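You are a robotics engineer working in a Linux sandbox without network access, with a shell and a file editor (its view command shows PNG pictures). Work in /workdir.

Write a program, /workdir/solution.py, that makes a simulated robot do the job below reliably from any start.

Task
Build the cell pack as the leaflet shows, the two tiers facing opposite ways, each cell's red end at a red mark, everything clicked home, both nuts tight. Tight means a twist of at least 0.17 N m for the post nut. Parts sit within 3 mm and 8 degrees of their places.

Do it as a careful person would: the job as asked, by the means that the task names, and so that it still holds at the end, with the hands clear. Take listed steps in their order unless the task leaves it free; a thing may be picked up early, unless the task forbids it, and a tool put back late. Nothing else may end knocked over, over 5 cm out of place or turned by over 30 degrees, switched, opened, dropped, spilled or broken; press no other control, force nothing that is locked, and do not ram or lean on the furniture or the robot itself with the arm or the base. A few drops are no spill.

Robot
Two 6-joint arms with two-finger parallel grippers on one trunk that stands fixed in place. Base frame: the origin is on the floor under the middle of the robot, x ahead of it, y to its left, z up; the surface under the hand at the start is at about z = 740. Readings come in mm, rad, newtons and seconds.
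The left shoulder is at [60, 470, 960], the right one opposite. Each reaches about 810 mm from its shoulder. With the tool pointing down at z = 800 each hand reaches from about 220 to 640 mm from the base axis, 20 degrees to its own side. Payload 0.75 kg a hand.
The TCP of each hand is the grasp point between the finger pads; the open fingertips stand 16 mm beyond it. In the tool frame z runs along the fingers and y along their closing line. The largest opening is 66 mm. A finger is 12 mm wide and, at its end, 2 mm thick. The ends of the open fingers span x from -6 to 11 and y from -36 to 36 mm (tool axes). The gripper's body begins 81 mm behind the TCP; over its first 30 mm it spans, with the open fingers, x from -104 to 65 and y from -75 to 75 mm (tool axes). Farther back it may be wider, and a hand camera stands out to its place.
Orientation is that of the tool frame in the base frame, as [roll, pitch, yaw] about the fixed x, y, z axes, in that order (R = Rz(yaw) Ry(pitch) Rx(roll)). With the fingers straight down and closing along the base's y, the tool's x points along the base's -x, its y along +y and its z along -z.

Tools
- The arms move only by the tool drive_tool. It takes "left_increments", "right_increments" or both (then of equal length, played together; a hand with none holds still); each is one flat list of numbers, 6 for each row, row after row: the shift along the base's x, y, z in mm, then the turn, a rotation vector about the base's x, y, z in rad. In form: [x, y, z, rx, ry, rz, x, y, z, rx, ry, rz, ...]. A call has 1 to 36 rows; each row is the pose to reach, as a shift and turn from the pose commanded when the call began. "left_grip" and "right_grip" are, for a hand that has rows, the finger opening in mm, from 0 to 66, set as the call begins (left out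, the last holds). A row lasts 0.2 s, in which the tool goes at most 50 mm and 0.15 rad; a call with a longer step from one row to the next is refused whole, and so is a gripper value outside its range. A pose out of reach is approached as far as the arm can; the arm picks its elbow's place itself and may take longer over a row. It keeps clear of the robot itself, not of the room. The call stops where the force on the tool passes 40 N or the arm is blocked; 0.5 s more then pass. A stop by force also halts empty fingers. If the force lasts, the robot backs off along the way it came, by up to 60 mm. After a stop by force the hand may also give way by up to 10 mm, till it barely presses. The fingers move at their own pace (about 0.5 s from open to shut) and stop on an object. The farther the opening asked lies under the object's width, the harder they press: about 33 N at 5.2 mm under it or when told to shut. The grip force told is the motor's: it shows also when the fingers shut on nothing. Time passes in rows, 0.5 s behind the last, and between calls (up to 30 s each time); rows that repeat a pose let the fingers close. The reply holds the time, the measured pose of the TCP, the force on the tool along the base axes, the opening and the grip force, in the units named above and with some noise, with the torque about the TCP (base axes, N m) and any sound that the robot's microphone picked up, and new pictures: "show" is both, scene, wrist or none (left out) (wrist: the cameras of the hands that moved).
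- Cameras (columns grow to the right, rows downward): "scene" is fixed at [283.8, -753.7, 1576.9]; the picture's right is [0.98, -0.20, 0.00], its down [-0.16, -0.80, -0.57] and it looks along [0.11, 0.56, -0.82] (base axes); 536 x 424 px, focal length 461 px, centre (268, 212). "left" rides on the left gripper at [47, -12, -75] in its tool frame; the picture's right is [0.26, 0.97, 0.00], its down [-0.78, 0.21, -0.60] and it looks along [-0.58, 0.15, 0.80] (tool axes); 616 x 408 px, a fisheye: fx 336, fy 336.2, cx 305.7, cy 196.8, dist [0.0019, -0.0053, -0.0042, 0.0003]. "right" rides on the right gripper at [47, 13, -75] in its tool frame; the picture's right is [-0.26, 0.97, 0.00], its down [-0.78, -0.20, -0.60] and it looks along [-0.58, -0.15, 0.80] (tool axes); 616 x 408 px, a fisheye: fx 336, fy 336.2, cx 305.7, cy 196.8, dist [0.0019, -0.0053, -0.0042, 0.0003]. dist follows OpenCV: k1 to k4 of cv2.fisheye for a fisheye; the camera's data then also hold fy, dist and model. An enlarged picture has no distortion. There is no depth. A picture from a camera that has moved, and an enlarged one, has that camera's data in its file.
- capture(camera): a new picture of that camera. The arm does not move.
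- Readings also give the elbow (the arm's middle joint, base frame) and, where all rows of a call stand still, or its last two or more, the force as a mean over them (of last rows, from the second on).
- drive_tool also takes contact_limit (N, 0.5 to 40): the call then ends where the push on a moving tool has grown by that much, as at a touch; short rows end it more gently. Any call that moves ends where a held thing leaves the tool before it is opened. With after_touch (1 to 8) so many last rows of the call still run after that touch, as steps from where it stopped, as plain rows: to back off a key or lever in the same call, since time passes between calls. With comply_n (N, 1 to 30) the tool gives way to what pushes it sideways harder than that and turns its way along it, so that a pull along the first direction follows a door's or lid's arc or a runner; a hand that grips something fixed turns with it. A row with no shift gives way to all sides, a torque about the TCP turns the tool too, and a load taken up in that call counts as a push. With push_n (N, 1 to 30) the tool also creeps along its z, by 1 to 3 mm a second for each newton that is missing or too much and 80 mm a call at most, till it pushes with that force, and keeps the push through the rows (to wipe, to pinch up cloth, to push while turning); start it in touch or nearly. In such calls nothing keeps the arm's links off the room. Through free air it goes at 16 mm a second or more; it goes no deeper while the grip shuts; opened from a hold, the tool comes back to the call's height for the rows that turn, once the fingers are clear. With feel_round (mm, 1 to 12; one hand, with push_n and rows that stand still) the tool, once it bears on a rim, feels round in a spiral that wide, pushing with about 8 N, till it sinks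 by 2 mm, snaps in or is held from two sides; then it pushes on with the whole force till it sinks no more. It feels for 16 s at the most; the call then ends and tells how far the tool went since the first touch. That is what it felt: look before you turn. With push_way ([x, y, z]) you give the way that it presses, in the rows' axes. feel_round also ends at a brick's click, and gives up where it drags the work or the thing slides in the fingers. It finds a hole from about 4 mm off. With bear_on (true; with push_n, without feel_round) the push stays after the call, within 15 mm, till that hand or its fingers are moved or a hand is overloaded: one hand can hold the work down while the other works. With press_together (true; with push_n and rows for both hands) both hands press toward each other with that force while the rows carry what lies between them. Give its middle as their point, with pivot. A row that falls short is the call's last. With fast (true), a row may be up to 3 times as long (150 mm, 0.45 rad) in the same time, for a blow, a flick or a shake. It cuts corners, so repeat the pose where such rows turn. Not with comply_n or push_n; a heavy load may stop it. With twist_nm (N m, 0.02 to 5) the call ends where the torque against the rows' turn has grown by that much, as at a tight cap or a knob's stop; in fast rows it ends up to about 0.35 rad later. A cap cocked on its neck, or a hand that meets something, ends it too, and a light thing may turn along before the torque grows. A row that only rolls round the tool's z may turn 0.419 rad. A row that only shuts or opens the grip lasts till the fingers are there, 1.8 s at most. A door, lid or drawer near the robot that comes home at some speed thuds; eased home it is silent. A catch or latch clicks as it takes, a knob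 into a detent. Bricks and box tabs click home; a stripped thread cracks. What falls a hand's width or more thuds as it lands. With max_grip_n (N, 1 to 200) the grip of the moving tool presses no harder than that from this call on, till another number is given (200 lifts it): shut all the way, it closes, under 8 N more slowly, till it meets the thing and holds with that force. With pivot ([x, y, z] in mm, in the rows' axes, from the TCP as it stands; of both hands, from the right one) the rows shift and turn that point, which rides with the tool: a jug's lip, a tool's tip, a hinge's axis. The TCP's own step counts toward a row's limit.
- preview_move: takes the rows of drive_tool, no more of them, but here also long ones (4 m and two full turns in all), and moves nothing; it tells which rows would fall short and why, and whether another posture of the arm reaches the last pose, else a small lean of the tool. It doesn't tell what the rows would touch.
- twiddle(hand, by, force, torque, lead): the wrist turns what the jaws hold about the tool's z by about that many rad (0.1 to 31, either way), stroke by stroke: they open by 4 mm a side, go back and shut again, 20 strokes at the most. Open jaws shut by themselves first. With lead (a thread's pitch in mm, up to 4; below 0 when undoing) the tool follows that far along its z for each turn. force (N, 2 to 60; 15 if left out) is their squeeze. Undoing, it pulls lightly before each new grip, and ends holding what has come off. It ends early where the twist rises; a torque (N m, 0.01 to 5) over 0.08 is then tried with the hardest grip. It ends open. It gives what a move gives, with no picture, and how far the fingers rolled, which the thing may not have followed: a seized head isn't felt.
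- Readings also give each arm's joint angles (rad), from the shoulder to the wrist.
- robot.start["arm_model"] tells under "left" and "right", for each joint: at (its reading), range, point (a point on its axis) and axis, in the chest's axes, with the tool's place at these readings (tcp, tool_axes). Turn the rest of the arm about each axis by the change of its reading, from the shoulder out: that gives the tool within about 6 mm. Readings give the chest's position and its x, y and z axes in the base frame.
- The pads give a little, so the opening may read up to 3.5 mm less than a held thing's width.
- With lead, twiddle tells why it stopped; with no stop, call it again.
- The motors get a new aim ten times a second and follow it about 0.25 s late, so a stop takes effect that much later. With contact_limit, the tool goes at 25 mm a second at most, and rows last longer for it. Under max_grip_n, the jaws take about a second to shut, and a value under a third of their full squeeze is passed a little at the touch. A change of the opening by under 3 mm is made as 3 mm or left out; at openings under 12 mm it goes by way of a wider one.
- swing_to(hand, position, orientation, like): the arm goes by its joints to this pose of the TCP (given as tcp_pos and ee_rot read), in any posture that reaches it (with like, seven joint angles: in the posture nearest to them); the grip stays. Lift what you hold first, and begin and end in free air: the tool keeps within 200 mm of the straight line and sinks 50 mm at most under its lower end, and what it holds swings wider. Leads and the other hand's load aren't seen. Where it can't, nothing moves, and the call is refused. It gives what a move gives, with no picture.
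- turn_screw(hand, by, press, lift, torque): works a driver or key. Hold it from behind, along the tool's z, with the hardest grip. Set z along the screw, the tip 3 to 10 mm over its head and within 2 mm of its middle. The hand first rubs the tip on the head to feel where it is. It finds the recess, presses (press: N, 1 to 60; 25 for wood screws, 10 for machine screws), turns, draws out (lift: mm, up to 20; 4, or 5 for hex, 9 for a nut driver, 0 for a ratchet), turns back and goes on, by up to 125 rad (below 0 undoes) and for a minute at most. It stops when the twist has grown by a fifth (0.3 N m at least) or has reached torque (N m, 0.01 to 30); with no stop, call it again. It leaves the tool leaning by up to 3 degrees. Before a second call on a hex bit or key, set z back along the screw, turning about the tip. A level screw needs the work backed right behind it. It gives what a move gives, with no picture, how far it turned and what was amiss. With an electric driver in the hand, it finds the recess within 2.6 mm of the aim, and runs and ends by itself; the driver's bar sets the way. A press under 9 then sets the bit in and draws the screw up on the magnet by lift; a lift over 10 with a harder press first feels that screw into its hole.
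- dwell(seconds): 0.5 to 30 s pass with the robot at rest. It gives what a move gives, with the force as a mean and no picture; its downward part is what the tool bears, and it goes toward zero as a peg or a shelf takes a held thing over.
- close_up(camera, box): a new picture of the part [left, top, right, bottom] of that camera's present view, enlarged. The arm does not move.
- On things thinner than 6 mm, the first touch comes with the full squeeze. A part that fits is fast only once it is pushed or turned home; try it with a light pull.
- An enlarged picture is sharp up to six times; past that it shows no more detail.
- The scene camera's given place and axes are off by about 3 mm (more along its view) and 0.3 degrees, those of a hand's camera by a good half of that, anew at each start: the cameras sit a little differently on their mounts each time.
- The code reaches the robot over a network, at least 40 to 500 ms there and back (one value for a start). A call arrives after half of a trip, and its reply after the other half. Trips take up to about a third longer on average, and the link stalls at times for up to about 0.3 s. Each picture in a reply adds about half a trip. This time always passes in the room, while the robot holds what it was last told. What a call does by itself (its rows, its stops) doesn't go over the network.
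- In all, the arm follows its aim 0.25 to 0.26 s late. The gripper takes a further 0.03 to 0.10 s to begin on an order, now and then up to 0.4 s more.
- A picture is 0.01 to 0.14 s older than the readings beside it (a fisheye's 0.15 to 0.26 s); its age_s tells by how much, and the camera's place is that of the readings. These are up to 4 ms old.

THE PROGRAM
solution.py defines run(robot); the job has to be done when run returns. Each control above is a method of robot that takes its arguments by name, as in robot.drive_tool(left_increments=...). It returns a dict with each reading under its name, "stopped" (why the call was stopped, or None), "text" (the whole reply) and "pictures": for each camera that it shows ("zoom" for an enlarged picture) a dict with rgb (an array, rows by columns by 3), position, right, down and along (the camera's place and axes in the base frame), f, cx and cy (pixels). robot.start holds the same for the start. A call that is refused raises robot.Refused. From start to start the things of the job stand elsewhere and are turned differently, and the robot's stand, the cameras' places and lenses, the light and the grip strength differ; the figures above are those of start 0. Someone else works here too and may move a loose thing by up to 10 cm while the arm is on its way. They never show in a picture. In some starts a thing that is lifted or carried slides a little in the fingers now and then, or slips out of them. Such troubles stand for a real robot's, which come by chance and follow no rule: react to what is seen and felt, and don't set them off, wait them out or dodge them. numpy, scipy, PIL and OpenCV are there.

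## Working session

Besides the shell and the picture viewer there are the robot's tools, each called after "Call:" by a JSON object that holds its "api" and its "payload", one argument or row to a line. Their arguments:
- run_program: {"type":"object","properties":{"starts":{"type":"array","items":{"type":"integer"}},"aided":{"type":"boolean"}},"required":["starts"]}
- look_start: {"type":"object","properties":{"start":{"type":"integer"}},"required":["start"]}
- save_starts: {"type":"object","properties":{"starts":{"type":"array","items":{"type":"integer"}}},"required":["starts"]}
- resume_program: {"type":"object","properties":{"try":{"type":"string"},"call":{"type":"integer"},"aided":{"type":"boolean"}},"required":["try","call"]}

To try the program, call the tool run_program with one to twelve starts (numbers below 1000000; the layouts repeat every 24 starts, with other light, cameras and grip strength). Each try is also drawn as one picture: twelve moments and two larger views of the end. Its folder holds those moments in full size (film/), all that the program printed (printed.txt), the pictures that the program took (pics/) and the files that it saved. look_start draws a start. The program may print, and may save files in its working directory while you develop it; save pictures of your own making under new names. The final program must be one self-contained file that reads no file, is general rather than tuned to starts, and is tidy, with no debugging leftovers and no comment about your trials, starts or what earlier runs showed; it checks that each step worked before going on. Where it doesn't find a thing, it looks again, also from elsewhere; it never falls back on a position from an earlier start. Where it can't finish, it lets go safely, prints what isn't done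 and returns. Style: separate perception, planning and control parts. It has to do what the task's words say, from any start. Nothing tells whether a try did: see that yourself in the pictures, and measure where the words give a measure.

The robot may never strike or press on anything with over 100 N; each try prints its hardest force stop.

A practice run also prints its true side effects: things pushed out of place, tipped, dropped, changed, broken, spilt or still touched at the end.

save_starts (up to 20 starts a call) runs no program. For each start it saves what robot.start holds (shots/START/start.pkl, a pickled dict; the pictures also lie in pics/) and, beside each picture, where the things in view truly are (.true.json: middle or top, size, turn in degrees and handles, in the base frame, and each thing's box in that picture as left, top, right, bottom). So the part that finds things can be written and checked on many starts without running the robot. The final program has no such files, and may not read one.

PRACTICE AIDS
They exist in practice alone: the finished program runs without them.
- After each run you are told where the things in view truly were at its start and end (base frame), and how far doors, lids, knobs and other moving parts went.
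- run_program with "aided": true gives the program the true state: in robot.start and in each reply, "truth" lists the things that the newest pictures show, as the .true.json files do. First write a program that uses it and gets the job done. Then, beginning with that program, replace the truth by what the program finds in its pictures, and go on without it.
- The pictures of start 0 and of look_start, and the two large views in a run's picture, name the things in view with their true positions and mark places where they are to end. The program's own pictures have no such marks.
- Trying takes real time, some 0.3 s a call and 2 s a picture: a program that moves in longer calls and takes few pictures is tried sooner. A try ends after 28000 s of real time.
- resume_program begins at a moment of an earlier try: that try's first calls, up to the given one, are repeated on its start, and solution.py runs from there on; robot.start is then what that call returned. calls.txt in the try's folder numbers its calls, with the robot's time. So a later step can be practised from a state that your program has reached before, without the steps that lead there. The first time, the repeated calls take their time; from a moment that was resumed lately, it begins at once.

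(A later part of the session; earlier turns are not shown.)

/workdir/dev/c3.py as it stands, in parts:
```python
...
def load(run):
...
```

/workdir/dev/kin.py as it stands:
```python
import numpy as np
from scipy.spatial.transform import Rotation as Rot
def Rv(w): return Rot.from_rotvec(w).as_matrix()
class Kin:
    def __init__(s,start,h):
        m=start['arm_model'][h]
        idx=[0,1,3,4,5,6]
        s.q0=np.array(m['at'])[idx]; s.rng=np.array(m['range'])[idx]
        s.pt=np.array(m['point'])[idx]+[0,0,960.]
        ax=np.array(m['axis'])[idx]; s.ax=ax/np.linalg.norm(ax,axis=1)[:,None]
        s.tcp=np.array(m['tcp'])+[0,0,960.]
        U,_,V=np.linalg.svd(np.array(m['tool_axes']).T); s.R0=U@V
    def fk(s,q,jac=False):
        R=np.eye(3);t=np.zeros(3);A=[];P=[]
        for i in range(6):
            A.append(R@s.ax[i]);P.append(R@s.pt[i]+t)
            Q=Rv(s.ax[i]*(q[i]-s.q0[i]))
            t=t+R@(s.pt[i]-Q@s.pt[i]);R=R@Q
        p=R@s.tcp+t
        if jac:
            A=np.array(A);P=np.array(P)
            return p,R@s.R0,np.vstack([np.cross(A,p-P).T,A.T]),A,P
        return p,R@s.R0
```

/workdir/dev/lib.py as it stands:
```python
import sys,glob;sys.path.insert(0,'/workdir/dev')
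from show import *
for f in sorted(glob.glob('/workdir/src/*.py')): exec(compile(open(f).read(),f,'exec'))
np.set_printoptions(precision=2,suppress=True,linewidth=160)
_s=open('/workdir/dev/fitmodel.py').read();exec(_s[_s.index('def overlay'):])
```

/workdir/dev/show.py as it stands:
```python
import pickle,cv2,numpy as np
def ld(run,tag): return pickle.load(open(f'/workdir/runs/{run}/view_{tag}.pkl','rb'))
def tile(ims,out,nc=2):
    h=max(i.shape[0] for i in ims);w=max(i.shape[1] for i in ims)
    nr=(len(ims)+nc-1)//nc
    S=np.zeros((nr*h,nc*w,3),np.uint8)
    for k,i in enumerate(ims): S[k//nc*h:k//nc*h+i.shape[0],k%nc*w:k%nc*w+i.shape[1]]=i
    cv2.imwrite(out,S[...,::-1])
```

```bash
cd /workdir; cat dev/c1.py dev/c3.py; ls shots/0 shots/0/pics 2>/dev/null; ls runs/007_start0 | head -50
```

```text
exec(open('/workdir/dev/lib.py').read())
import base0 as b0
import time
run=sys.argv[1]
st,log,G=pickle.load(open(f'/workdir/runs/{run}/calib.pkl','rb'))
T={t['name']:t for t in st['truth']}
def tp(n,z,dy,off=0):
    t=T[n];return flat(t['centre'][0],t['centre'][1],z,(t['yaw']+dy)*DEG)@shift(off)
O={'base':(BASE,tp('pack base',750,90,3.3)),'holder':(HOLDER,tp('upper cell holder',750,90)),'deck':(DECK,tp('fuse deck',758,90))}
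def coarse(pic,solids,place):
    # rotate the camera so that coloured areas overlap
    ch=pic.channels
    best=None
    v=inv(pic.camera)
    pts=[];col=[]
    for s in solids:
        if s.colour in (RED,GREEN,YELLOW):
            lo,hi=s.points.min(0),s.points.max(0)
            if hi[0]-lo[0]<1: continue
            g=corners(np.linspace(lo[0],hi[0],4)[1:-1],np.linspace(lo[1],hi[1],6)[1:-1],[hi[2]]);pts.append(g);col+=[unit(opponent(s.colour)[1:])]*len(g)
    pts=apply(v@place,np.vstack(pts));col=np.array(col)
    g=np.arange(-8,8.1,.5)*DEG;sc=[]
    for c in (-4*DEG,-2*DEG,0,2*DEG,4*DEG):
        W=np.array([(a,b,c) for a in g for b in g])
        P=np.einsum('wij,nj->wni',Rotation.from_rotvec(W).as_matrix(),pts)
        px=pic.project(P);s=np.clip((pic.sample(px)[...,1:]*col).sum(-1),-30,60)*pic.inside(px)
        s=s.sum(1);sc.append((s.max(),W[s.argmax()]))
    w=max(sc,key=lambda x:x[0])[1]
    return pic.camera@spin(w)@v@place
out=[]
for e in log:
    h=e['h'];r=e['r']
    if h not in r.get('pictures',{}): continue
    pic=Picture(r['pictures'][h]);rec=dict(h=h,tool=pose(r[h+'_tcp_pos'],b0.Rm(r[h+'_ee_rot'])),cam=pic.camera,cmd=pose(e['p'],e['R']),fits={},tag=e['tag'])
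    for k,(S,pl) in O.items():
        c=apply(inv(pic.camera),pl[:3,3])
        if not pic.inside(pic.project(c),10) or np.linalg.norm(c)>400: continue
        f=fit_shape([pic],S,coarse(pic,S,pl),[10,10,10,.07,.07,.07],reach=4)
        f=fit_shape([pic],S,f.place,[10,10,10,.07,.07,.07],reach=2)
        rec['fits'][k]=(f.place,f.share,f.count,f.information)
    out.append(rec)
pickle.dump((out,{k:v[1] for k,v in O.items()},st['arm_model']),open(f'/workdir/dev/c1_{run}.pkl','wb'))
print(np.sort([v[1] for r in out for v in r['fits'].values()])[::5])
exec(open('/workdir/dev/lib.py').read())
import base0 as b0
from kin import Kin
def load(run):
  out,O,am=pickle.load(open(f'/workdir/dev/c1_{run}.pkl','rb'));obs=[]
  K={h:Kin({'arm_model':am},h) for h in('left','right')}
  for i,r in enumerate(out):
    h=r['h'];q=b0.ik(h,r['tool'][:3,3],r['tool'][:3,:3]);qc=b0.ik(h,r['cmd'][:3,3],r['cmd'][:3,:3])
    p,R,J,A,P=K[h].fk(q,True)
    for k,(pl,sh,cnt,inf) in r['fits'].items():
        if sh>.62 and cnt>60: obs.append(dict(h=h,k=k,pl=pl,inf=inf,q=q,qc=qc,J=J,A=A,P=P,tool=r['tool'],cam=r['cam'],i=i))
  return obs,O
def grav(o,pt,j): return np.cross(pt-o['P'][j],-EZ)@o['A'][j]/300
def feats(o,mode):
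    F=[];names=[];sig=[];J=o['J'];T=o['tool']
    def add(n,v,s): F.append(v);names.append(n);sig.append(s)
    for j in range(6): add(f'o{j}',J[:,j]*DEG,2)
    R=T[:3,:3]
    for a in range(3): add(f'cp{a}',np.r_[R[:,a],0,0,0],1.5);add(f'cr{a}',np.r_[np.cross(R[:,a],T[:3,3]-o['cam'][:3,3]),R[:,a]]*DEG,.2)
    com=apply(T,[0,0,-100])
    g=[0,grav(o,com,1)+.8*grav(o,o['P'][4],1)+1.0*grav(o,o['P'][2],1),grav(o,com,2)+.8*grav(o,o['P'][4],2),grav(o,com,3),grav(o,com,4),grav(o,apply(T,[-100,0,0]),5)]
    if 'g' in mode:
        for j in range(1,6): add(f'g{j}',J[:,j]*DEG*g[j],2)
    if 's' in mode:
        for j in (1,3,4,5): add(f's{j}',J[:,j]*DEG*np.tanh(g[j]*30),1)
    if 'k' in mode:
        for j in range(6): add(f'k{j}',J[:,j]*DEG*(o['q'][j]-[.5,.5,1.3,0,1.2,0][j]),1)
    if 'e' in mode:
        for j in range(6): add(f'e{j}',J[:,j]*DEG*np.tanh((o['qc']-o['q']+[0,.024,.006,0,0,0])[j]/.003),.5)
    if 'b' in mode:
        for a in range(3): add(f'bp{a}',np.r_[np.eye(3)[a],0,0,0],3)
        for a in range(2): add(f'br{a}',np.r_[np.cross(np.eye(3)[a],T[:3,3]-o['P'][1]),np.eye(3)[a]]*DEG,.5)
    if 'l' in mode:
        add('l1',np.r_[unit(o['P'][2]-o['P'][1]),0,0,0],2);add('l2',np.r_[unit(o['P'][4]-o['P'][2]),0,0,0],2)
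    if 'c' in mode:
        for j in range(6): add(f'sn{j}',J[:,j]*DEG*np.sin(o['q'][j]),.5);add(f'cs{j}',J[:,j]*DEG*np.cos(o['q'][j]),.5)
    return np.array(F).T,names,np.array(sig)
def solve(run,mode,verbose=False):
    obs,O=load(run);O=dict(O);ks=list(O)
    for o in obs: o['F'],names,sig=feats(o,mode)
    n=len(names);x=np.zeros(2*n+9)
    for it in range(6):
        H=np.diag(1/np.r_[sig,sig,np.tile([.5,.5,.5*DEG],3)]**2);g=-H@x;res=[]
        for o in obs:
            a=0 if o['h']=='left' else n;ki=2*n+3*ks.index(o['k'])
            T=nudge(o['tool'],o['F']@x[a:a+n]);seen=T@inv(o['tool'])@o['pl']
            Ob=nudge(O[o['k']],np.r_[x[ki:ki+2],0,0,0,x[ki+2]])
            r=between(seen,Ob);d=seen[:3,3]-T[:3,3]
            M=np.eye(6);M[:3,3:]=np.cross(np.eye(3),d).T
            Jx=np.zeros((6,len(x)));Jx[:,a:a+n]=M@o['F'];Jx[0,ki]=Jx[1,ki+1]=Jx[5,ki+2]=-1
            C=np.linalg.inv(o['inf']*6+1e-9*np.eye(6))+np.diag(np.r_[[.3]*3,[.15*DEG]*3]**2);W=np.linalg.inv(C)
            m=r@W@r;w=1/(1+m/12) if it>1 else 1
            H+=w*Jx.T@W@Jx;g+=w*Jx.T@W@r
            if np.sqrt(np.diag(C))[3:].max()<.4*DEG: res.append(np.r_[r[:3],r[3:]/DEG])
        x+=np.linalg.solve(H,g)
    res=np.array(res);print(run,mode,len(res),'rms',np.sqrt((res**2).mean(0)),'max',abs(res).max(0))
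    if verbose:
        sd=np.sqrt(np.diag(np.linalg.inv(H)))
        for a in (0,n): print(' '.join(f'{m}={v:.2f}({s:.2f})' for m,v,s in zip(names,x[a:],sd[a:]) if m[0]=='o' or abs(v)>2*s))
    return res
if __name__=='__main__':
  for run in ('009_start0','009_start5'):
    for mode in ('','g','gs','gk','ge','gb','gbl','gc'): solve(run,mode)
    solve(run,'gskebl',True)
shots/0:
pics
start.pkl

shots/0/pics:
000_left.json
000_left.png
000_left.true.json
000_right.json
000_right.png
000_right.true.json
000_scene.json
000_scene.png
000_scene.true.json
calls.txt
film
film.png
fingers.pkl
pics
printed.txt
solution.py
view_c0.pkl
view_c1.pkl
view_c2.pkl
view_e0.pkl
view_g0.pkl
view_n0.pkl
view_n1.pkl
view_p0.pkl
view_p1.pkl
view_p2.pkl
view_s0.pkl
view_s1.pkl
view_y0.pkl
view_y1.pkl
view_y2.pkl
```

View /workdir/start0/pics/000_scene.png

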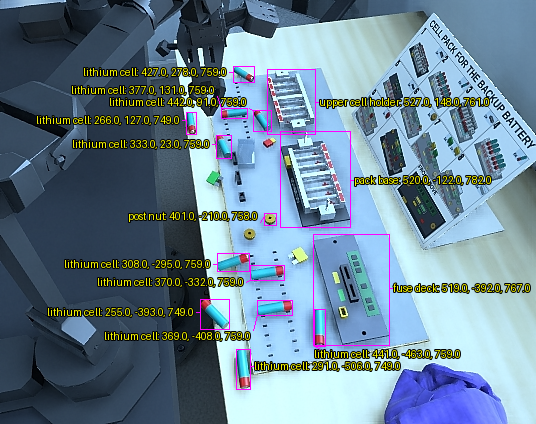

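```bash
cd /workdir; cat > /tmp/a.py <<'E'
exec(open('/workdir/dev/lib.py').read())
ims=[]
for t in 'y0 y1 y2 g0 p0 p1 p2 n0 n1'.split():
    d=ld('007_start0',t);print(t,len(d['zoom']))
    ims.append(cv2.resize(d['zoom'][-1]['rgb'],(440,440),interpolation=cv2.INTER_AREA))
tile(ims,'v/a.png',3)
ims=[]
for t in 'c0 c1 c2 s0 s1 e0'.split():
    d=ld('007_start0',t);print(t,len(d['zoom']))
    ims.append(cv2.resize(d['zoom'][-1]['rgb'],(500,500),interpolation=cv2.INTER_AREA))
tile(ims,'v/b.png',3)
E
python3 /tmp/a.py
```

```text
y0 1
y1 1
y2 1
g0 1
p0 1
p1 1
p2 1
n0 1
n1 1
c0 1
c1 1
c2 1
s0 1
s1 1
e0 1
```

View /workdir/v/a.png

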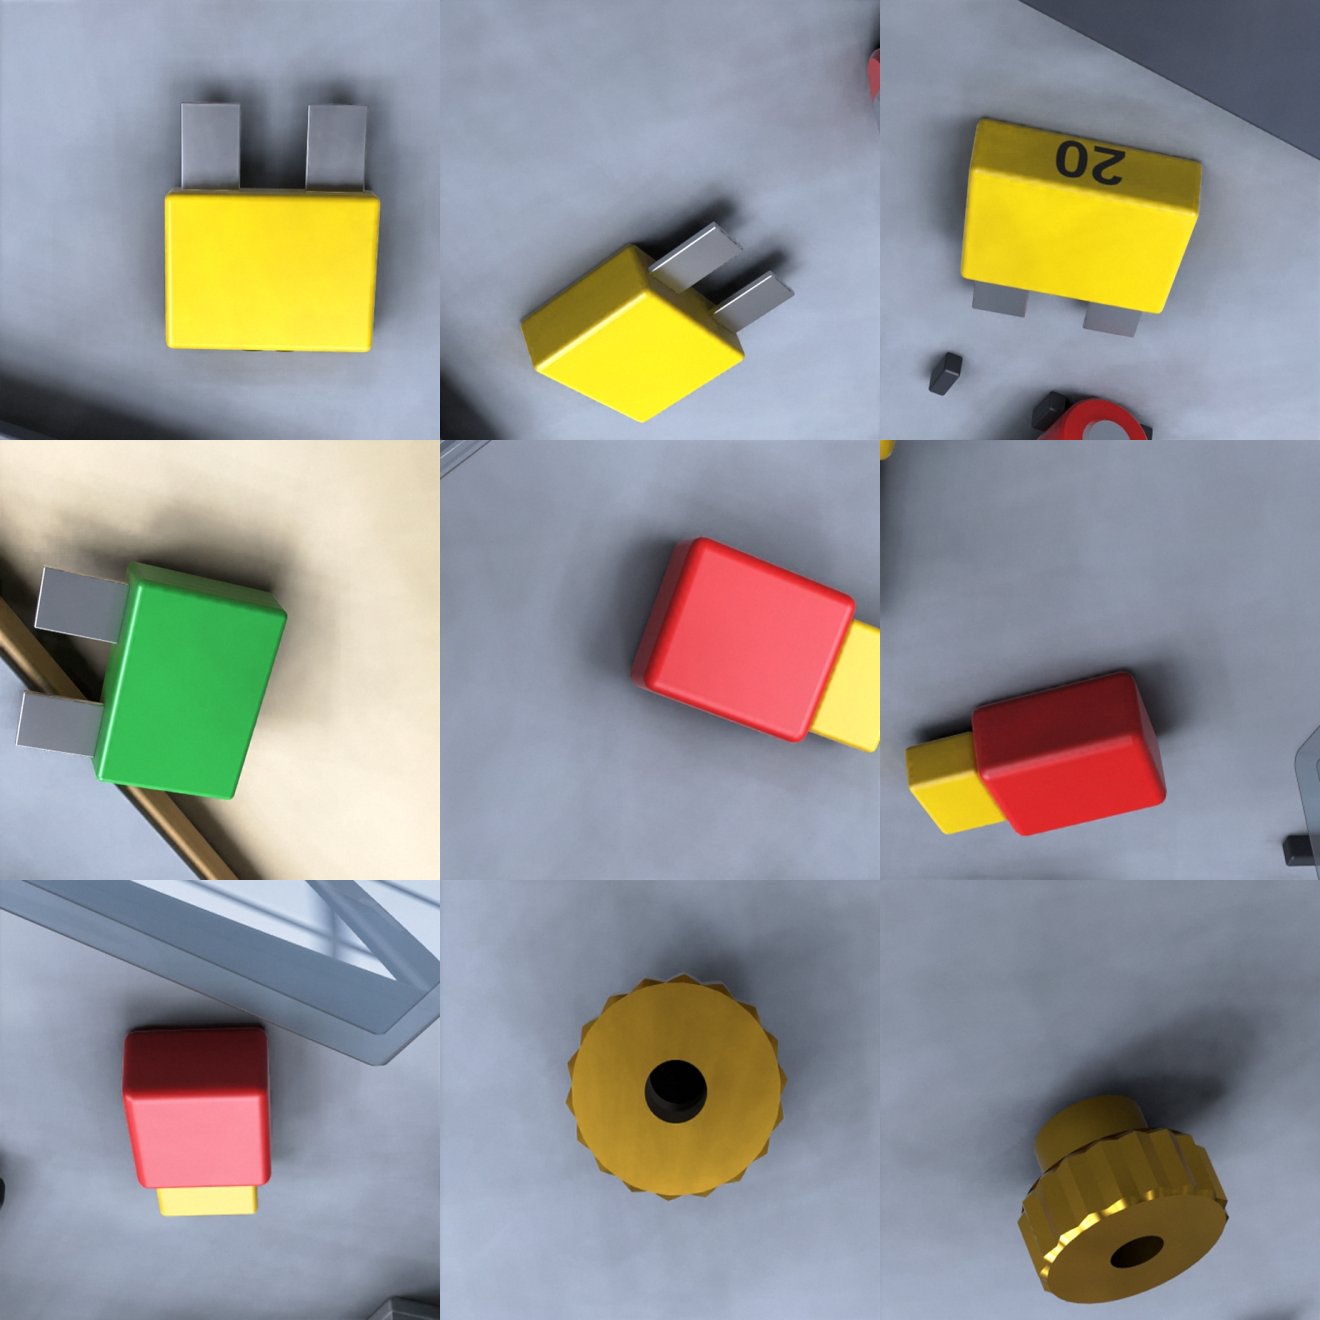

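View /workdir/v/b.png

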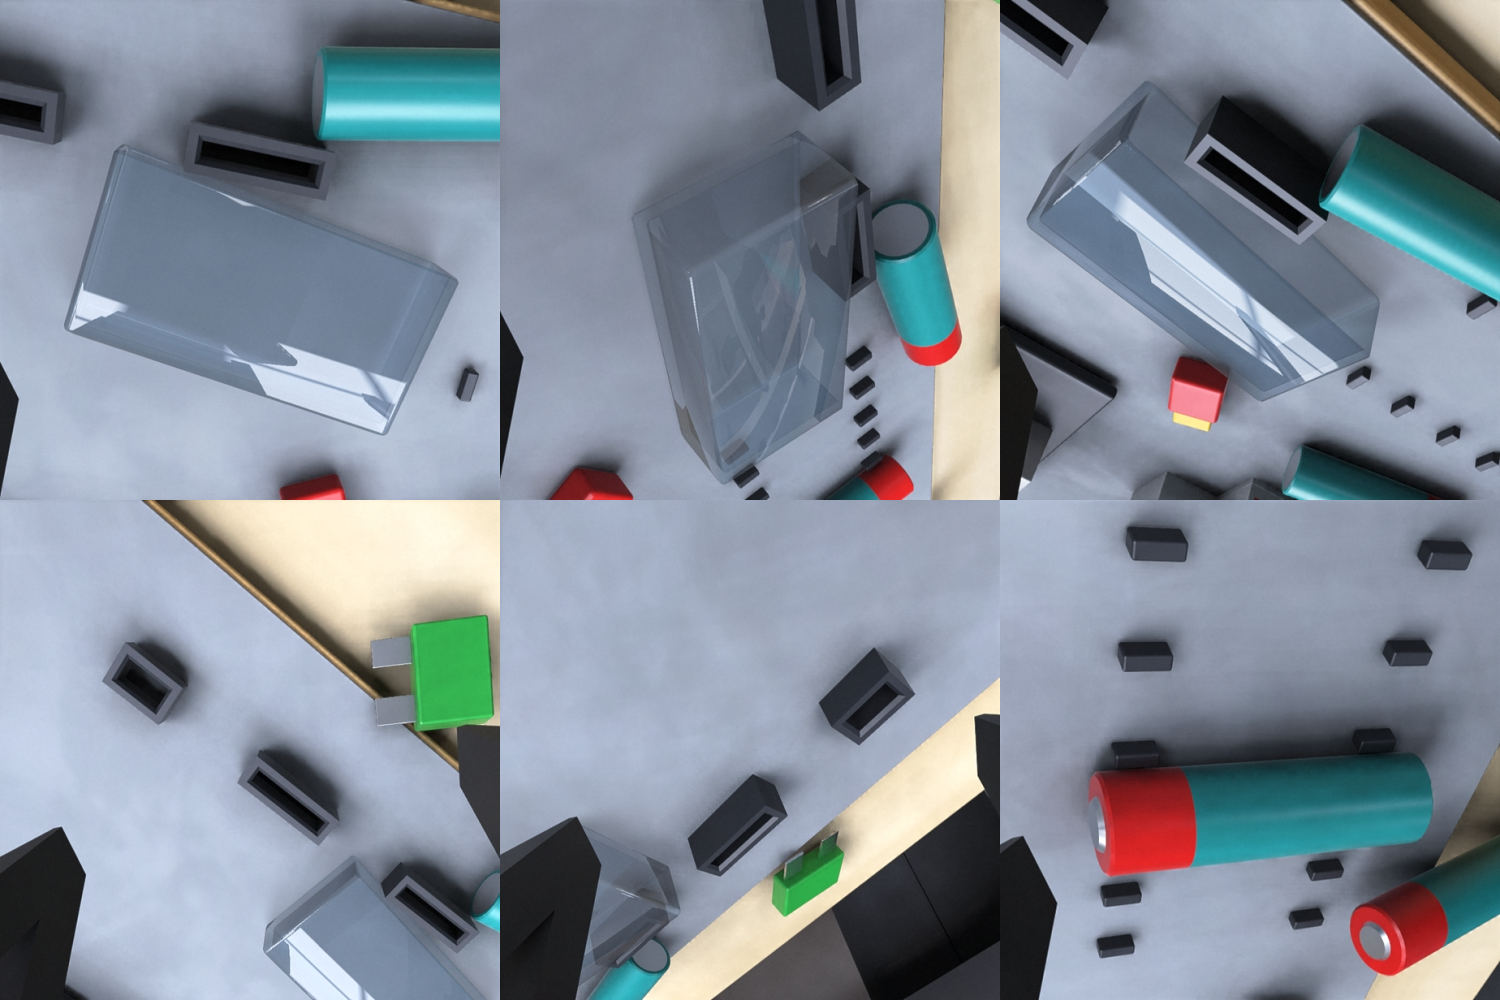

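```bash
cd /workdir; cat > /tmp/a.py <<'E'
exec(open('/workdir/dev/lib.py').read())
import json
for s in range(24):
    T={}
    L=json.load(open(f'shots/{s}/pics/000_scene.true.json'))
    L=L if isinstance(L,list) else L['things']
    st=pickle.load(open(f'shots/{s}/start.pkl','rb'))
    b=[t for t in L if t['name']=='pack base']
    if not b: print(s,'none');continue
    b=b[0];c=np.array(b['centre'])
    cells=np.array([t['centre'] for t in L if 'cell' in t['name'] and 'holder' not in t['name']])
    d=lambda sy:np.hypot(c[0]-60,c[1]-sy)
    print(s,c[:2].round(0),b['yaw'],'dL %.0f dR %.0f'%(d(470),d(-470)),'cells',len(cells),'x',cells[:,0].min(),cells[:,0].max(),'y',np.sort(cells[:,1]).round(0).astype(int),st['chest position'])
E
python3 /tmp/a.py
```

```text
0 [ 520. -122.] -91.0 dL 750 dR 577 cells 12 x 255.0 442.0 y [-506 -463 -408 -393 -332 -295   23   91  127  131  272  278] [-0.0, -0.1, 959.9]
1 [527.  53.] -89.0 dL 626 dR 701 cells 12 x 274.0 455.0 y [-437 -259 -225 -200 -161 -124  184  235  288  354  378  416] [0.0, 0.1, 960.1]
2 [ 526. -103.] -89.0 dL 739 dR 593 cells 12 x 256.0 425.0 y [-500 -432 -352 -318 -315 -280   45   53  145  184  222  279] [0.0, 0.1, 960.0]
3 [524.  44.] -90.0 dL 630 dR 692 cells 12 x 303.0 444.0 y [-349 -284 -246 -189 -185  -83  218  271  294  332  408  408] [-0.2, 0.1, 960.0]
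4 [527. -54.] -91.0 dL 702 dR 625 cells 12 x 279.0 393.0 y [-443 -379 -310 -303 -265 -227   97  171  199  237  312  347] [-0.1, -0.1, 960.0]
5 [528. -57.] -89.0 dL 705 dR 624 cells 12 x 261.0 459.0 y [-416 -386 -362 -331 -272 -215  115  124  191  229  305  398] [0.1, -0.1, 960.0]
6 [571.  54.] -91.0 dL 659 dR 732 cells 12 x 303.0 500.0 y [-310 -287 -272 -168 -158  -45  181  268  299  344  374  430] [-0.1, -0.1, 959.9]
7 [ 562. -100.] -90.0 dL 760 dR 624 cells 12 x 330.0 452.0 y [-589 -435 -397 -313 -309 -275   58  134  143  189  227  292] [0.2, 0.3, 959.9]
8 [531. -44.] -90.0 dL 697 dR 635 cells 12 x 289.0 460.0 y [-437 -368 -333 -322 -257 -219  131  169  207  283  287  337] [0.0, 0.0, 960.0]
9 [528. -42.] -89.0 dL 694 dR 634 cells 12 x 262.0 449.0 y [-440 -371 -333 -295 -257 -219   95  169  222  274  303  414] [0.1, -0.1, 959.9]
10 [562.  50.] -90.0 dL 655 dR 723 cells 12 x 318.0 492.0 y [-355 -315 -239 -201 -191 -125  181  232  264  306  377  506] [0.1, 0.0, 960.2]
11 [565. -76.] -90.0 dL 744 dR 641 cells 12 x 303.0 468.0 y [-440 -402 -364 -360 -326 -250   16   87  103  187  252  290] [0.1, 0.1, 959.9]
12 [ 574. -103.] -90.0 dL 770 dR 632 cells 12 x 330.0 506.0 y [-525 -476 -392 -316 -313 -278   44   73  140  186  273  295] [0.1, -0.1, 960.1]
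13 [ 576. -111.] -90.0 dL 777 dR 629 cells 12 x 329.0 490.0 y [-448 -431 -363 -356 -325 -287   65   74  139  177  215  397] [-0.1, -0.1, 959.8]
14 [530.  34.] -90.0 dL 641 dR 689 cells 12 x 302.0 453.0 y [-342 -269 -246 -216 -178 -140  162  200  286  324  392  419] [0.2, -0.1, 960.0]
15 [569. -14.] -89.0 dL 702 dR 683 cells 12 x 302.0 496.0 y [-426 -382 -331 -268 -250 -192  158  196  260  272  310  323] [-0.0, 0.0, 959.9]
16 [ 579. -161.] -91.0 dL 817 dR 604 cells 12 x 335.0 501.0 y [-518 -513 -448 -410 -372 -334   16   54   92  174  234  257] [0.1, -0.1, 960.1]
17 [522. -70.] -89.0 dL 711 dR 611 cells 12 x 259.0 440.0 y [-454 -399 -361 -323 -283 -247   68  170  179  229  240  317] [-0.2, -0.1, 960.0]
18 [516.  22.] -91.0 dL 639 dR 671 cells 12 x 286.0 449.0 y [-302 -293 -261 -226 -157 -115  200  238  276  314  352  406] [-0.2, 0.0, 960.0]
19 [527. -32.] -89.0 dL 686 dR 640 cells 12 x 254.0 454.0 y [-407 -399 -341 -285 -208 -162  102  165  217  251  297  331] [0.2, 0.0, 960.0]
20 [525. -58.] -89.0 dL 704 dR 621 cells 12 x 257.0 446.0 y [-454 -424 -339 -306 -273 -204   19  107  153  229  267  326] [0.1, -0.1, 959.9]
21 [524.  35.] -91.0 dL 636 dR 686 cells 12 x 253.0 466.0 y [-344 -311 -251 -213 -175 -137  180  197  289  291  333  527] [-0.1, 0.0, 960.1]
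22 [520. -80.] -91.0 dL 717 dR 603 cells 12 x 261.0 453.0 y [-583 -468 -365 -327 -289 -250   99  141  146  165  246  271] [-0.2, -0.1, 960.0]
23 [576. -34.] -89.0 dL 721 dR 676 cells 12 x 319.0 485.0 y [-453 -363 -290 -287 -249 -187   48  176  196  214  244  342] [-0.1, 0.2, 959.9]
```

```bash
cd /workdir; cat > /tmp/a.py <<'E'
exec(open('/workdir/dev/lib.py').read())
F=pickle.load(open('runs/007_start0/fingers.pkl','rb'))
print(type(F),len(F))
def d(x,n=0):
    if isinstance(x,dict): return {k:d(v) for k,v in x.items()}
    if isinstance(x,(list,tuple)) and len(x) and not isinstance(x[0],(int,float)): return [d(x[0]),len(x)]
    if isinstance(x,np.ndarray): return x.shape
    return x
print(d(F))
G=pickle.load(open('dev/G.pkl','rb'));print(str(d(G))[:1500])
E
python3 /tmp/a.py; tail -30 runs/007_start0/solution.py | grep -n -i -A8 finger
```

```text
<class 'dict'> 4
{66: [{'stopped': None, 'text': "t: 108.8\nleft_tcp_pos: [297.9, 401.7, 1007.3]\nleft_ee_rot: [-3.129, 0.002, -3.14]\nleft_force: [1.1, -1.0, -0.3]\nleft_mean force: [0.64, -0.27, -0.05]\nleft_wrist_torque: [0.06, 0.0, 0.01]\nleft_finger_gap: 66.0\nleft_grip_force: 0.1\nleft_joint angles: [0.271, -0.354, 0.0, 2.11, 0.012, 1.382, 0.269]\nleft_elbow: [14.0, 483.1, 1262.1]\nright_tcp_pos: [398.0, -252.1, 885.4]\nright_ee_rot: [-3.126, -0.031, -3.14]\nright_force: [7.5, 3.9, -3.7]\nright_mean force: [7.93, 4.1, -3.31]\nright_wrist_torque: [0.09, -0.1, -0.01]\nright_finger_gap: 66.0\nright_grip_force: 0.1\nright_joint angles: [0.571, 0.3, 0.0, 1.77, 0.003, 1.107, 0.567]\nright_elbow: [183.2, -391.0, 1229.1]\nright joints allow a turn about the tool's z of: [2.443, -3.491]\nchest position: [-0.0, -0.1, 959.9]\nchest axes: [[1.0, 0.0, 0.0], [0.0, 1.0, 0.0], [0.0, 0.0, 1.0]]", 't': 108.8, 'left_tcp_pos': [297.9, 401.7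, 1007.3], 'left_ee_rot': [-3.129, 0.002, -3.14], 'left_force': [1.1, -1.0, -0.3], 'left_mean force': [0.64, -0.27, -0.05], 'left_wrist_torque': [0.06, 0.0, 0.01], 'left_finger_gap': 66.0, 'left_grip_force': 0.1, 'left_joint angles': [0.271, -0.354, 0.0, 2.11, 0.012, 1.382, 0.269], 'left_elbow': [14.0, 483.1, 1262.1], 'right_tcp_pos': [398.0, -252.1, 885.4], 'right_ee_rot': [-3.126, -0.031, -3.14], 'right_force': [7.5, 3.9, -3.7], 'right_mean force': [7.93, 4.1, -3.31], 'right_wrist_torque': [0.09, -0.1, -0.01], 'right_finger_gap': 66.0, 'right_grip_force': 0.1, 'right_joint angles': [0.571, 0.3, 0.0, 1.77, 0.003, 1.107, 0.567], 'right_elbow': [183.2, -391.0, 1229.1], "right joints allow a turn about the tool's z of": [2.443, -3.491], 'chest position': [-0.0, -0.1, 959.9], 'chest axes': [[1.0, 0.0, 0.0], 3], 'pictures': {'scene': {'position': (3,), 'right': (3,), 'down': (3,), 'along': (3,), 'f': 460.7, 'cx': 268.0, 'cy': 212.0, 'age_s': 0.034, 'rgb': (424, 536, 3)}, 'right': {'position': (3,), 'right': (3,), 'down': (3,), 'along': (3,), 'f': 336.0, 'cx': 305.7, 'cy': 196.8, 'fy': 336.2, 'dist': (4,), 'model': 'fisheye', 'age_s': 0.224, 'rgb': (408, 616, 3)}}}, 3], 40: [{'stopped': None, 'text': "t: 112.0\nleft_tcp_pos: [297.9, 401.7, 1007.3]\nleft_ee_rot: [-3.129, 0.002, -3.14]\nleft_force: [0.7, -0.8, 0.3]\nleft_mean force: [0.45, -0.27, -0.23]\nleft_wrist_torque: [0.02, -0.02, 0.02]\nleft_finger_gap: 66.0\nleft_grip_force: 0.1\nleft_joint angles: [0.271, -0.354, 0.0, 2.11, 0.012, 1.382, 0.269]\nleft_elbow: [14.0, 483.1, 1262.1]\nright_tcp_pos: [397.6, -252.1, 885.9]\nright_ee_rot: [-3.126, -0.03, -3.14]\nright_force: [7.8, 4.5, -1.5]\nright_mean force: [8.28, 4.65, -2.15]\nright_wrist_torque: [-0.07, 0.13, 0.05]\nright_finger_gap: 40.0\nright_grip_force: 0.0\nright_joint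 angles: [0.572, 0.3, 0.0, 1.77, 0.003, 1.107, 0.567]\nright_elbow: [182.1, -391.1, 1229.1]\nright joints allow a turn about the tool's z of: [2.443, -3.491]\nchest position: [-0.0, -0.1, 959.9]\nchest axes: [[1.0, 0.0, 0.0], [0.0, 1.0, 0.0], [0.0, 0.0, 1.0]]", 't': 112.0, 'left_tcp_pos': [297.9, 401.7, 1007.3], 'left_ee_rot': [-3.129, 0.002, -3.14], 'left_force': [0.7, -0.8, 0.3], 'left_mean force': [0.45, -0.27, -0.23], 'left_wrist_torque': [0.02, -0.02, 0.02], 'left_finger_gap': 66.0, 'left_grip_force': 0.1, 'left_joint angles': [0.271, -0.354, 0.0, 2.11, 0.012, 1.382, 0.269], 'left_elbow': [14.0, 483.1, 1262.1], 'right_tcp_pos': [397.6, -252.1, 885.9], 'right_ee_rot': [-3.126, -0.03, -3.14], 'right_force': [7.8, 4.5, -1.5], 'right_mean force': [8.28, 4.65, -2.15], 'right_wrist_torque': [-0.07, 0.13, 0.05], 'right_finger_gap': 40.0, 'right_grip_force': 0.0, 'right_joint angles': [0.572, 0.3, 0.0, 1.77, 0.003, 1.107, 0.567], 'right_elbow': [182.1, -391.1, 1229.1], "right joints allow a turn about the tool's z of": [2.443, -3.491], 'chest position': [-0.0, -0.1, 959.9], 'chest axes': [[1.0, 0.0, 0.0], 3], 'pictures': {'scene': {'position': (3,), 'right': (3,), 'down': (3,), 'along': (3,), 'f': 460.7, 'cx': 268.0, 'cy': 212.0, 'age_s': 0.039, 'rgb': (424, 536, 3)}, 'right': {'position': (3,), 'right': (3,), 'down': (3,), 'along': (3,), 'f': 336.0, 'cx': 305.7, 'cy': 196.8, 'fy': 336.2, 'dist': (4,), 'model': 'fisheye', 'age_s': 0.229, 'rgb': (408, 616, 3)}}}, 3], 20: [{'stopped': None, 'text': "t: 115.1\nleft_tcp_pos: [297.9, 401.7, 1007.3]\nleft_ee_rot: [-3.129, 0.002, -3.14]\nleft_force: [0.6, -0.6, -0.1]\nleft_mean force: [0.44, -0.23, -0.08]\nleft_wrist_torque: [-0.01, -0.02, -0.04]\nleft_finger_gap: 66.0\nleft_grip_force: 0.0\nleft_joint angles: [0.271, -0.354, 0.0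, 2.11, 0.012, 1.382, 0.269]\nleft_elbow: [14.0, 483.1, 1262.1]\nright_tcp_pos: [397.3, -252.1, 886.1]\nright_ee_rot: [-3.126, -0.03, -3.14]\nright_force: [7.5, 5.1, -2.4]\nright_mean force: [7.98, 4.73, -2.26]\nright_wrist_torque: [-0.1, 0.05, 0.02]\nright_finger_gap: 20.0\nright_grip_force: 0.0\nright_joint angles: [0.572, 0.298, 0.0, 1.772, 0.003, 1.107, 0.567]\nright_elbow: [182.1, -391.1, 1229.1]\nright joints allow a turn about the tool's z of: [2.443, -3.491]\nchest position: [-0.0, -0.1, 959.9]\nchest axes: [[1.0, 0.0, 0.0], [0.0, 1.0, 0.0], [0.0, 0.0, 1.0]]", 't': 115.1, 'left_tcp_pos': [297.9, 401.7, 1007.3], 'left_ee_rot': [-3.129, 0.002, -3.14], 'left_force': [0.6, -0.6, -0.1], 'left_mean force': [0.44, -0.23, -0.08], 'left_wrist_torque': [-0.01, -0.02, -0.04], 'left_finger_gap': 66.0, 'left_grip_force': 0.0, 'left_joint angles': [0.271, -0.354, 0.0, 2.11, 0.012, 1.382, 0.269], 'left_elbow': [14.0, 483.1, 1262.1], 'right_tcp_pos': [397.3, -252.1, 886.1], 'right_ee_rot': [-3.126, -0.03, -3.14], 'right_force': [7.5, 5.1, -2.4], 'right_mean force': [7.98, 4.73, -2.26], 'right_wrist_torque': [-0.1, 0.05, 0.02], 'right_finger_gap': 20.0, 'right_grip_force': 0.0, 'right_joint angles': [0.572, 0.298, 0.0, 1.772, 0.003, 1.107, 0.567], 'right_elbow': [182.1, -391.1, 1229.1], "right joints allow a turn about the tool's z of": [2.443, -3.491], 'chest position': [-0.0, -0.1, 959.9], 'chest axes': [[1.0, 0.0, 0.0], 3], 'pictures': {'scene': {'position': (3,), 'right': (3,), 'down': (3,), 'along': (3,), 'f': 460.7, 'cx': 268.0, 'cy': 212.0, 'age_s': 0.034, 'rgb': (424, 536, 3)}, 'right': {'position': (3,), 'right': (3,), 'down': (3,), 'along': (3,), 'f': 336.0, 'cx': 305.7, 'cy': 196.8, 'fy': 336.2, 'dist': (4,), 'model': 'fisheye', 'age_s': 0.224, 'rgb': (408, 616, 3)}}},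 3], 0: [{'stopped': None, 'text': "t: 118.3\nleft_tcp_pos: [297.9, 401.7, 1007.3]\nleft_ee_rot: [-3.129, 0.002, -3.14]\nleft_force: [0.3, -0.3, -0.8]\nleft_mean force: [0.32, -0.42, -0.05]\nleft_wrist_torque: [-0.01, 0.0, 0.0]\nleft_finger_gap: 66.0\nleft_grip_force: 0.1\nleft_joint angles: [0.271, -0.354, 0.0, 2.11, 0.012, 1.382, 0.269]\nleft_elbow: [14.0, 483.1, 1262.1]\nright_tcp_pos: [397.0, -252.8, 886.4]\nright_ee_rot: [-3.121, -0.03, -3.14]\nright_force: [4.0, 2.4, -2.1]\nright_mean force: [3.64, 1.69, -3.13]\nright_wrist_torque: [-0.13, 0.04, 0.03]\nright_finger_gap: 0.0\nright_grip_force: 25.8\nright_joint angles: [0.572, 0.297, 0.0, 1.772, 0.0, 1.11, 0.571]\nright_elbow: [181.9, -392.1, 1229.0]\nright joints allow a turn about the tool's z of: [2.443, -3.491]\nchest position: [-0.0, -0.1, 959.9]\nchest axes: [[1.0, 0.0, 0.0], [0.0, 1.0, 0.0], [0.0, 0.0, 1.0]]", 't': 118.3, 'left_tcp_pos': [297.9, 401.7, 1007.3], 'left_ee_rot': [-3.129, 0.002, -3.14], 'left_force': [0.3, -0.3, -0.8], 'left_mean force': [0.32, -0.42, -0.05], 'left_wrist_torque': [-0.01, 0.0, 0.0], 'left_finger_gap': 66.0, 'left_grip_force': 0.1, 'left_joint angles': [0.271, -0.354, 0.0, 2.11, 0.012, 1.382, 0.269], 'left_elbow': [14.0, 483.1, 1262.1], 'right_tcp_pos': [397.0, -252.8, 886.4], 'right_ee_rot': [-3.121, -0.03, -3.14], 'right_force': [4.0, 2.4, -2.1], 'right_mean force': [3.64, 1.69, -3.13], 'right_wrist_torque': [-0.13, 0.04, 0.03], 'right_finger_gap': 0.0, 'right_grip_force': 25.8, 'right_joint angles': [0.572, 0.297, 0.0, 1.772, 0.0, 1.11, 0.571], 'right_elbow': [181.9, -392.1, 1229.0], "right joints allow a turn about the tool's z of": [2.443, -3.491], 'chest position': [-0.0, -0.1, 959.9], 'chest axes': [[1.0, 0.0, 0.0], 3], 'pictures': {'scene': {'position': (3,), 'right': (3,),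 'down': (3,), 'along': (3,), 'f': 460.7, 'cx': 268.0, 'cy': 212.0, 'age_s': 0.029, 'rgb': (424, 536, 3)}, 'right': {'position': (3,), 'right': (3,), 'down': (3,), 'along': (3,), 'f': 336.0, 'cx': 305.7, 'cy': 196.8, 'fy': 336.2, 'dist': (4,), 'model': 'fisheye', 'age_s': 0.219, 'rgb': (408, 616, 3)}}}, 3]}
[[{'stopped': None, 'text': "t: 374.7\nleft_tcp_pos: [377.9, 132.5, 899.9]\nleft_ee_rot: [-3.112, 1.142, 1.599]\nleft_force: [-4.6, 4.5, 3.9]\nleft_mean force: [-5.51, 4.57, 3.14]\nleft_wrist_torque: [-0.07, 0.05, -0.21]\nleft_finger_gap: 66.0\nleft_grip_force: 0.0\nleft_joint angles: [0.456, 0.379, 0.0, 2.082, 1.627, 0.96, -2.367]\nleft_elbow: [209.1, 396.9, 1217.0]\nright_tcp_pos: [378.7, -62.6, 892.5]\nright_ee_rot: [-3.128, -0.012, -3.138]\nright_force: [-5.5, -8.2, -1.2]\nright_mean force: [-6.89, -9.24, -0.51]\nright_wrist_torque: [0.1, -0.08, 0.02]\nright_finger_gap: 30.0\nright_grip_force: 0.0\nright_joint angles: [0.906, 0.653, 0.0, 1.154, 0.002, 1.354, 0.902]\nright_elbow: [202.0, -289.0, 1162.0]\nleft joints allow a turn about the tool's z of: [0.698, -5.411]\nchest position: [-0.0, -0.1, 959.9]\nchest axes: [[1.0, 0.0, 0.0], [0.0, 1.0, 0.0], [0.0, 0.0, 1.0]]", 't': 374.7, 'left_tcp_pos': [377.9, 132.5, 899.9], 'left_ee_rot': [-3.112, 1.142, 1.599], 'left_force': [-4.6, 4.5, 3.9], 'left_mean force': [-5.51, 4.57, 3.14], 'left_wrist_torque': [-0.07, 0.05, -0.21], 'left_finger_gap': 66.0, 'left_grip_force': 0.0, 'left_joint angles': [0.456, 0.379, 0.0, 2.082, 1.627, 0.96, -2.367], 'left_elbow': [209.1, 396.9, 1217.0], 'right_tcp_pos': [378.7, -62.6, 892.5], 'right_ee_rot': [-3.128, -0.012, -3.138], 'right_force': [-5.5, -8.2, -1.2], 'right_mean force': [-6.89, -9.24, -0.51], 'right_wrist_torque': [0.1, -0.08, 0.02], 'right_finger_gap': 30.0, 'right_grip_force':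 0.0, 
30:    pickle.dump(out,open('fingers.pkl','wb'))
```

```bash
cd /workdir; cat > /tmp/a.py <<'E'
exec(open('/workdir/dev/lib.py').read())
F=pickle.load(open('runs/007_start0/fingers.pkl','rb'))
G=pickle.load(open('dev/G.pkl','rb'))
pp=lambda r:[p for k,p in r['pictures'].items() if k!='scene'][0]
print([len(g) for g in G[:1]],len(G),type(G[1]))
ims=[pp(F[66][0])['rgb'],pp(F[20][0])['rgb']]
print([(pp(r)['f'],pp(r)['cx'],pp(r)['cy'],pp(r)['rgb'].shape) for r in F[20]], pp(F[20][0])['position'],pp(F[20][0])['right'])
gam=lambda im:(255*(im/255.)**.55).astype(np.uint8)
ims+=[pp(F[20][1])['rgb'],pp(F[20][2])['rgb']]
tile([gam(i) for i in ims],'v/a.png',2)
ims=[]
for g in G:
    for r in g[:2]: ims.append(gam(pp(r)['rgb']))
print(len(ims));tile([cv2.resize(i,None,fx=.75,fy=.75,interpolation=cv2.INTER_AREA) for i in ims[:6]],'v/b.png',3)
E
python3 /tmp/a.py
```

```text
[2] 3 <class 'tuple'>
[(336.0, 305.7, 196.8, (408, 616, 3)), (898.2, 310.0, 405.7, (616, 616, 3)), (1627.7, 246.8, 300.3, (424, 536, 3))] [ 352.6 -238.5  962.3] [ 0.25  0.97 -0.02]
6
```

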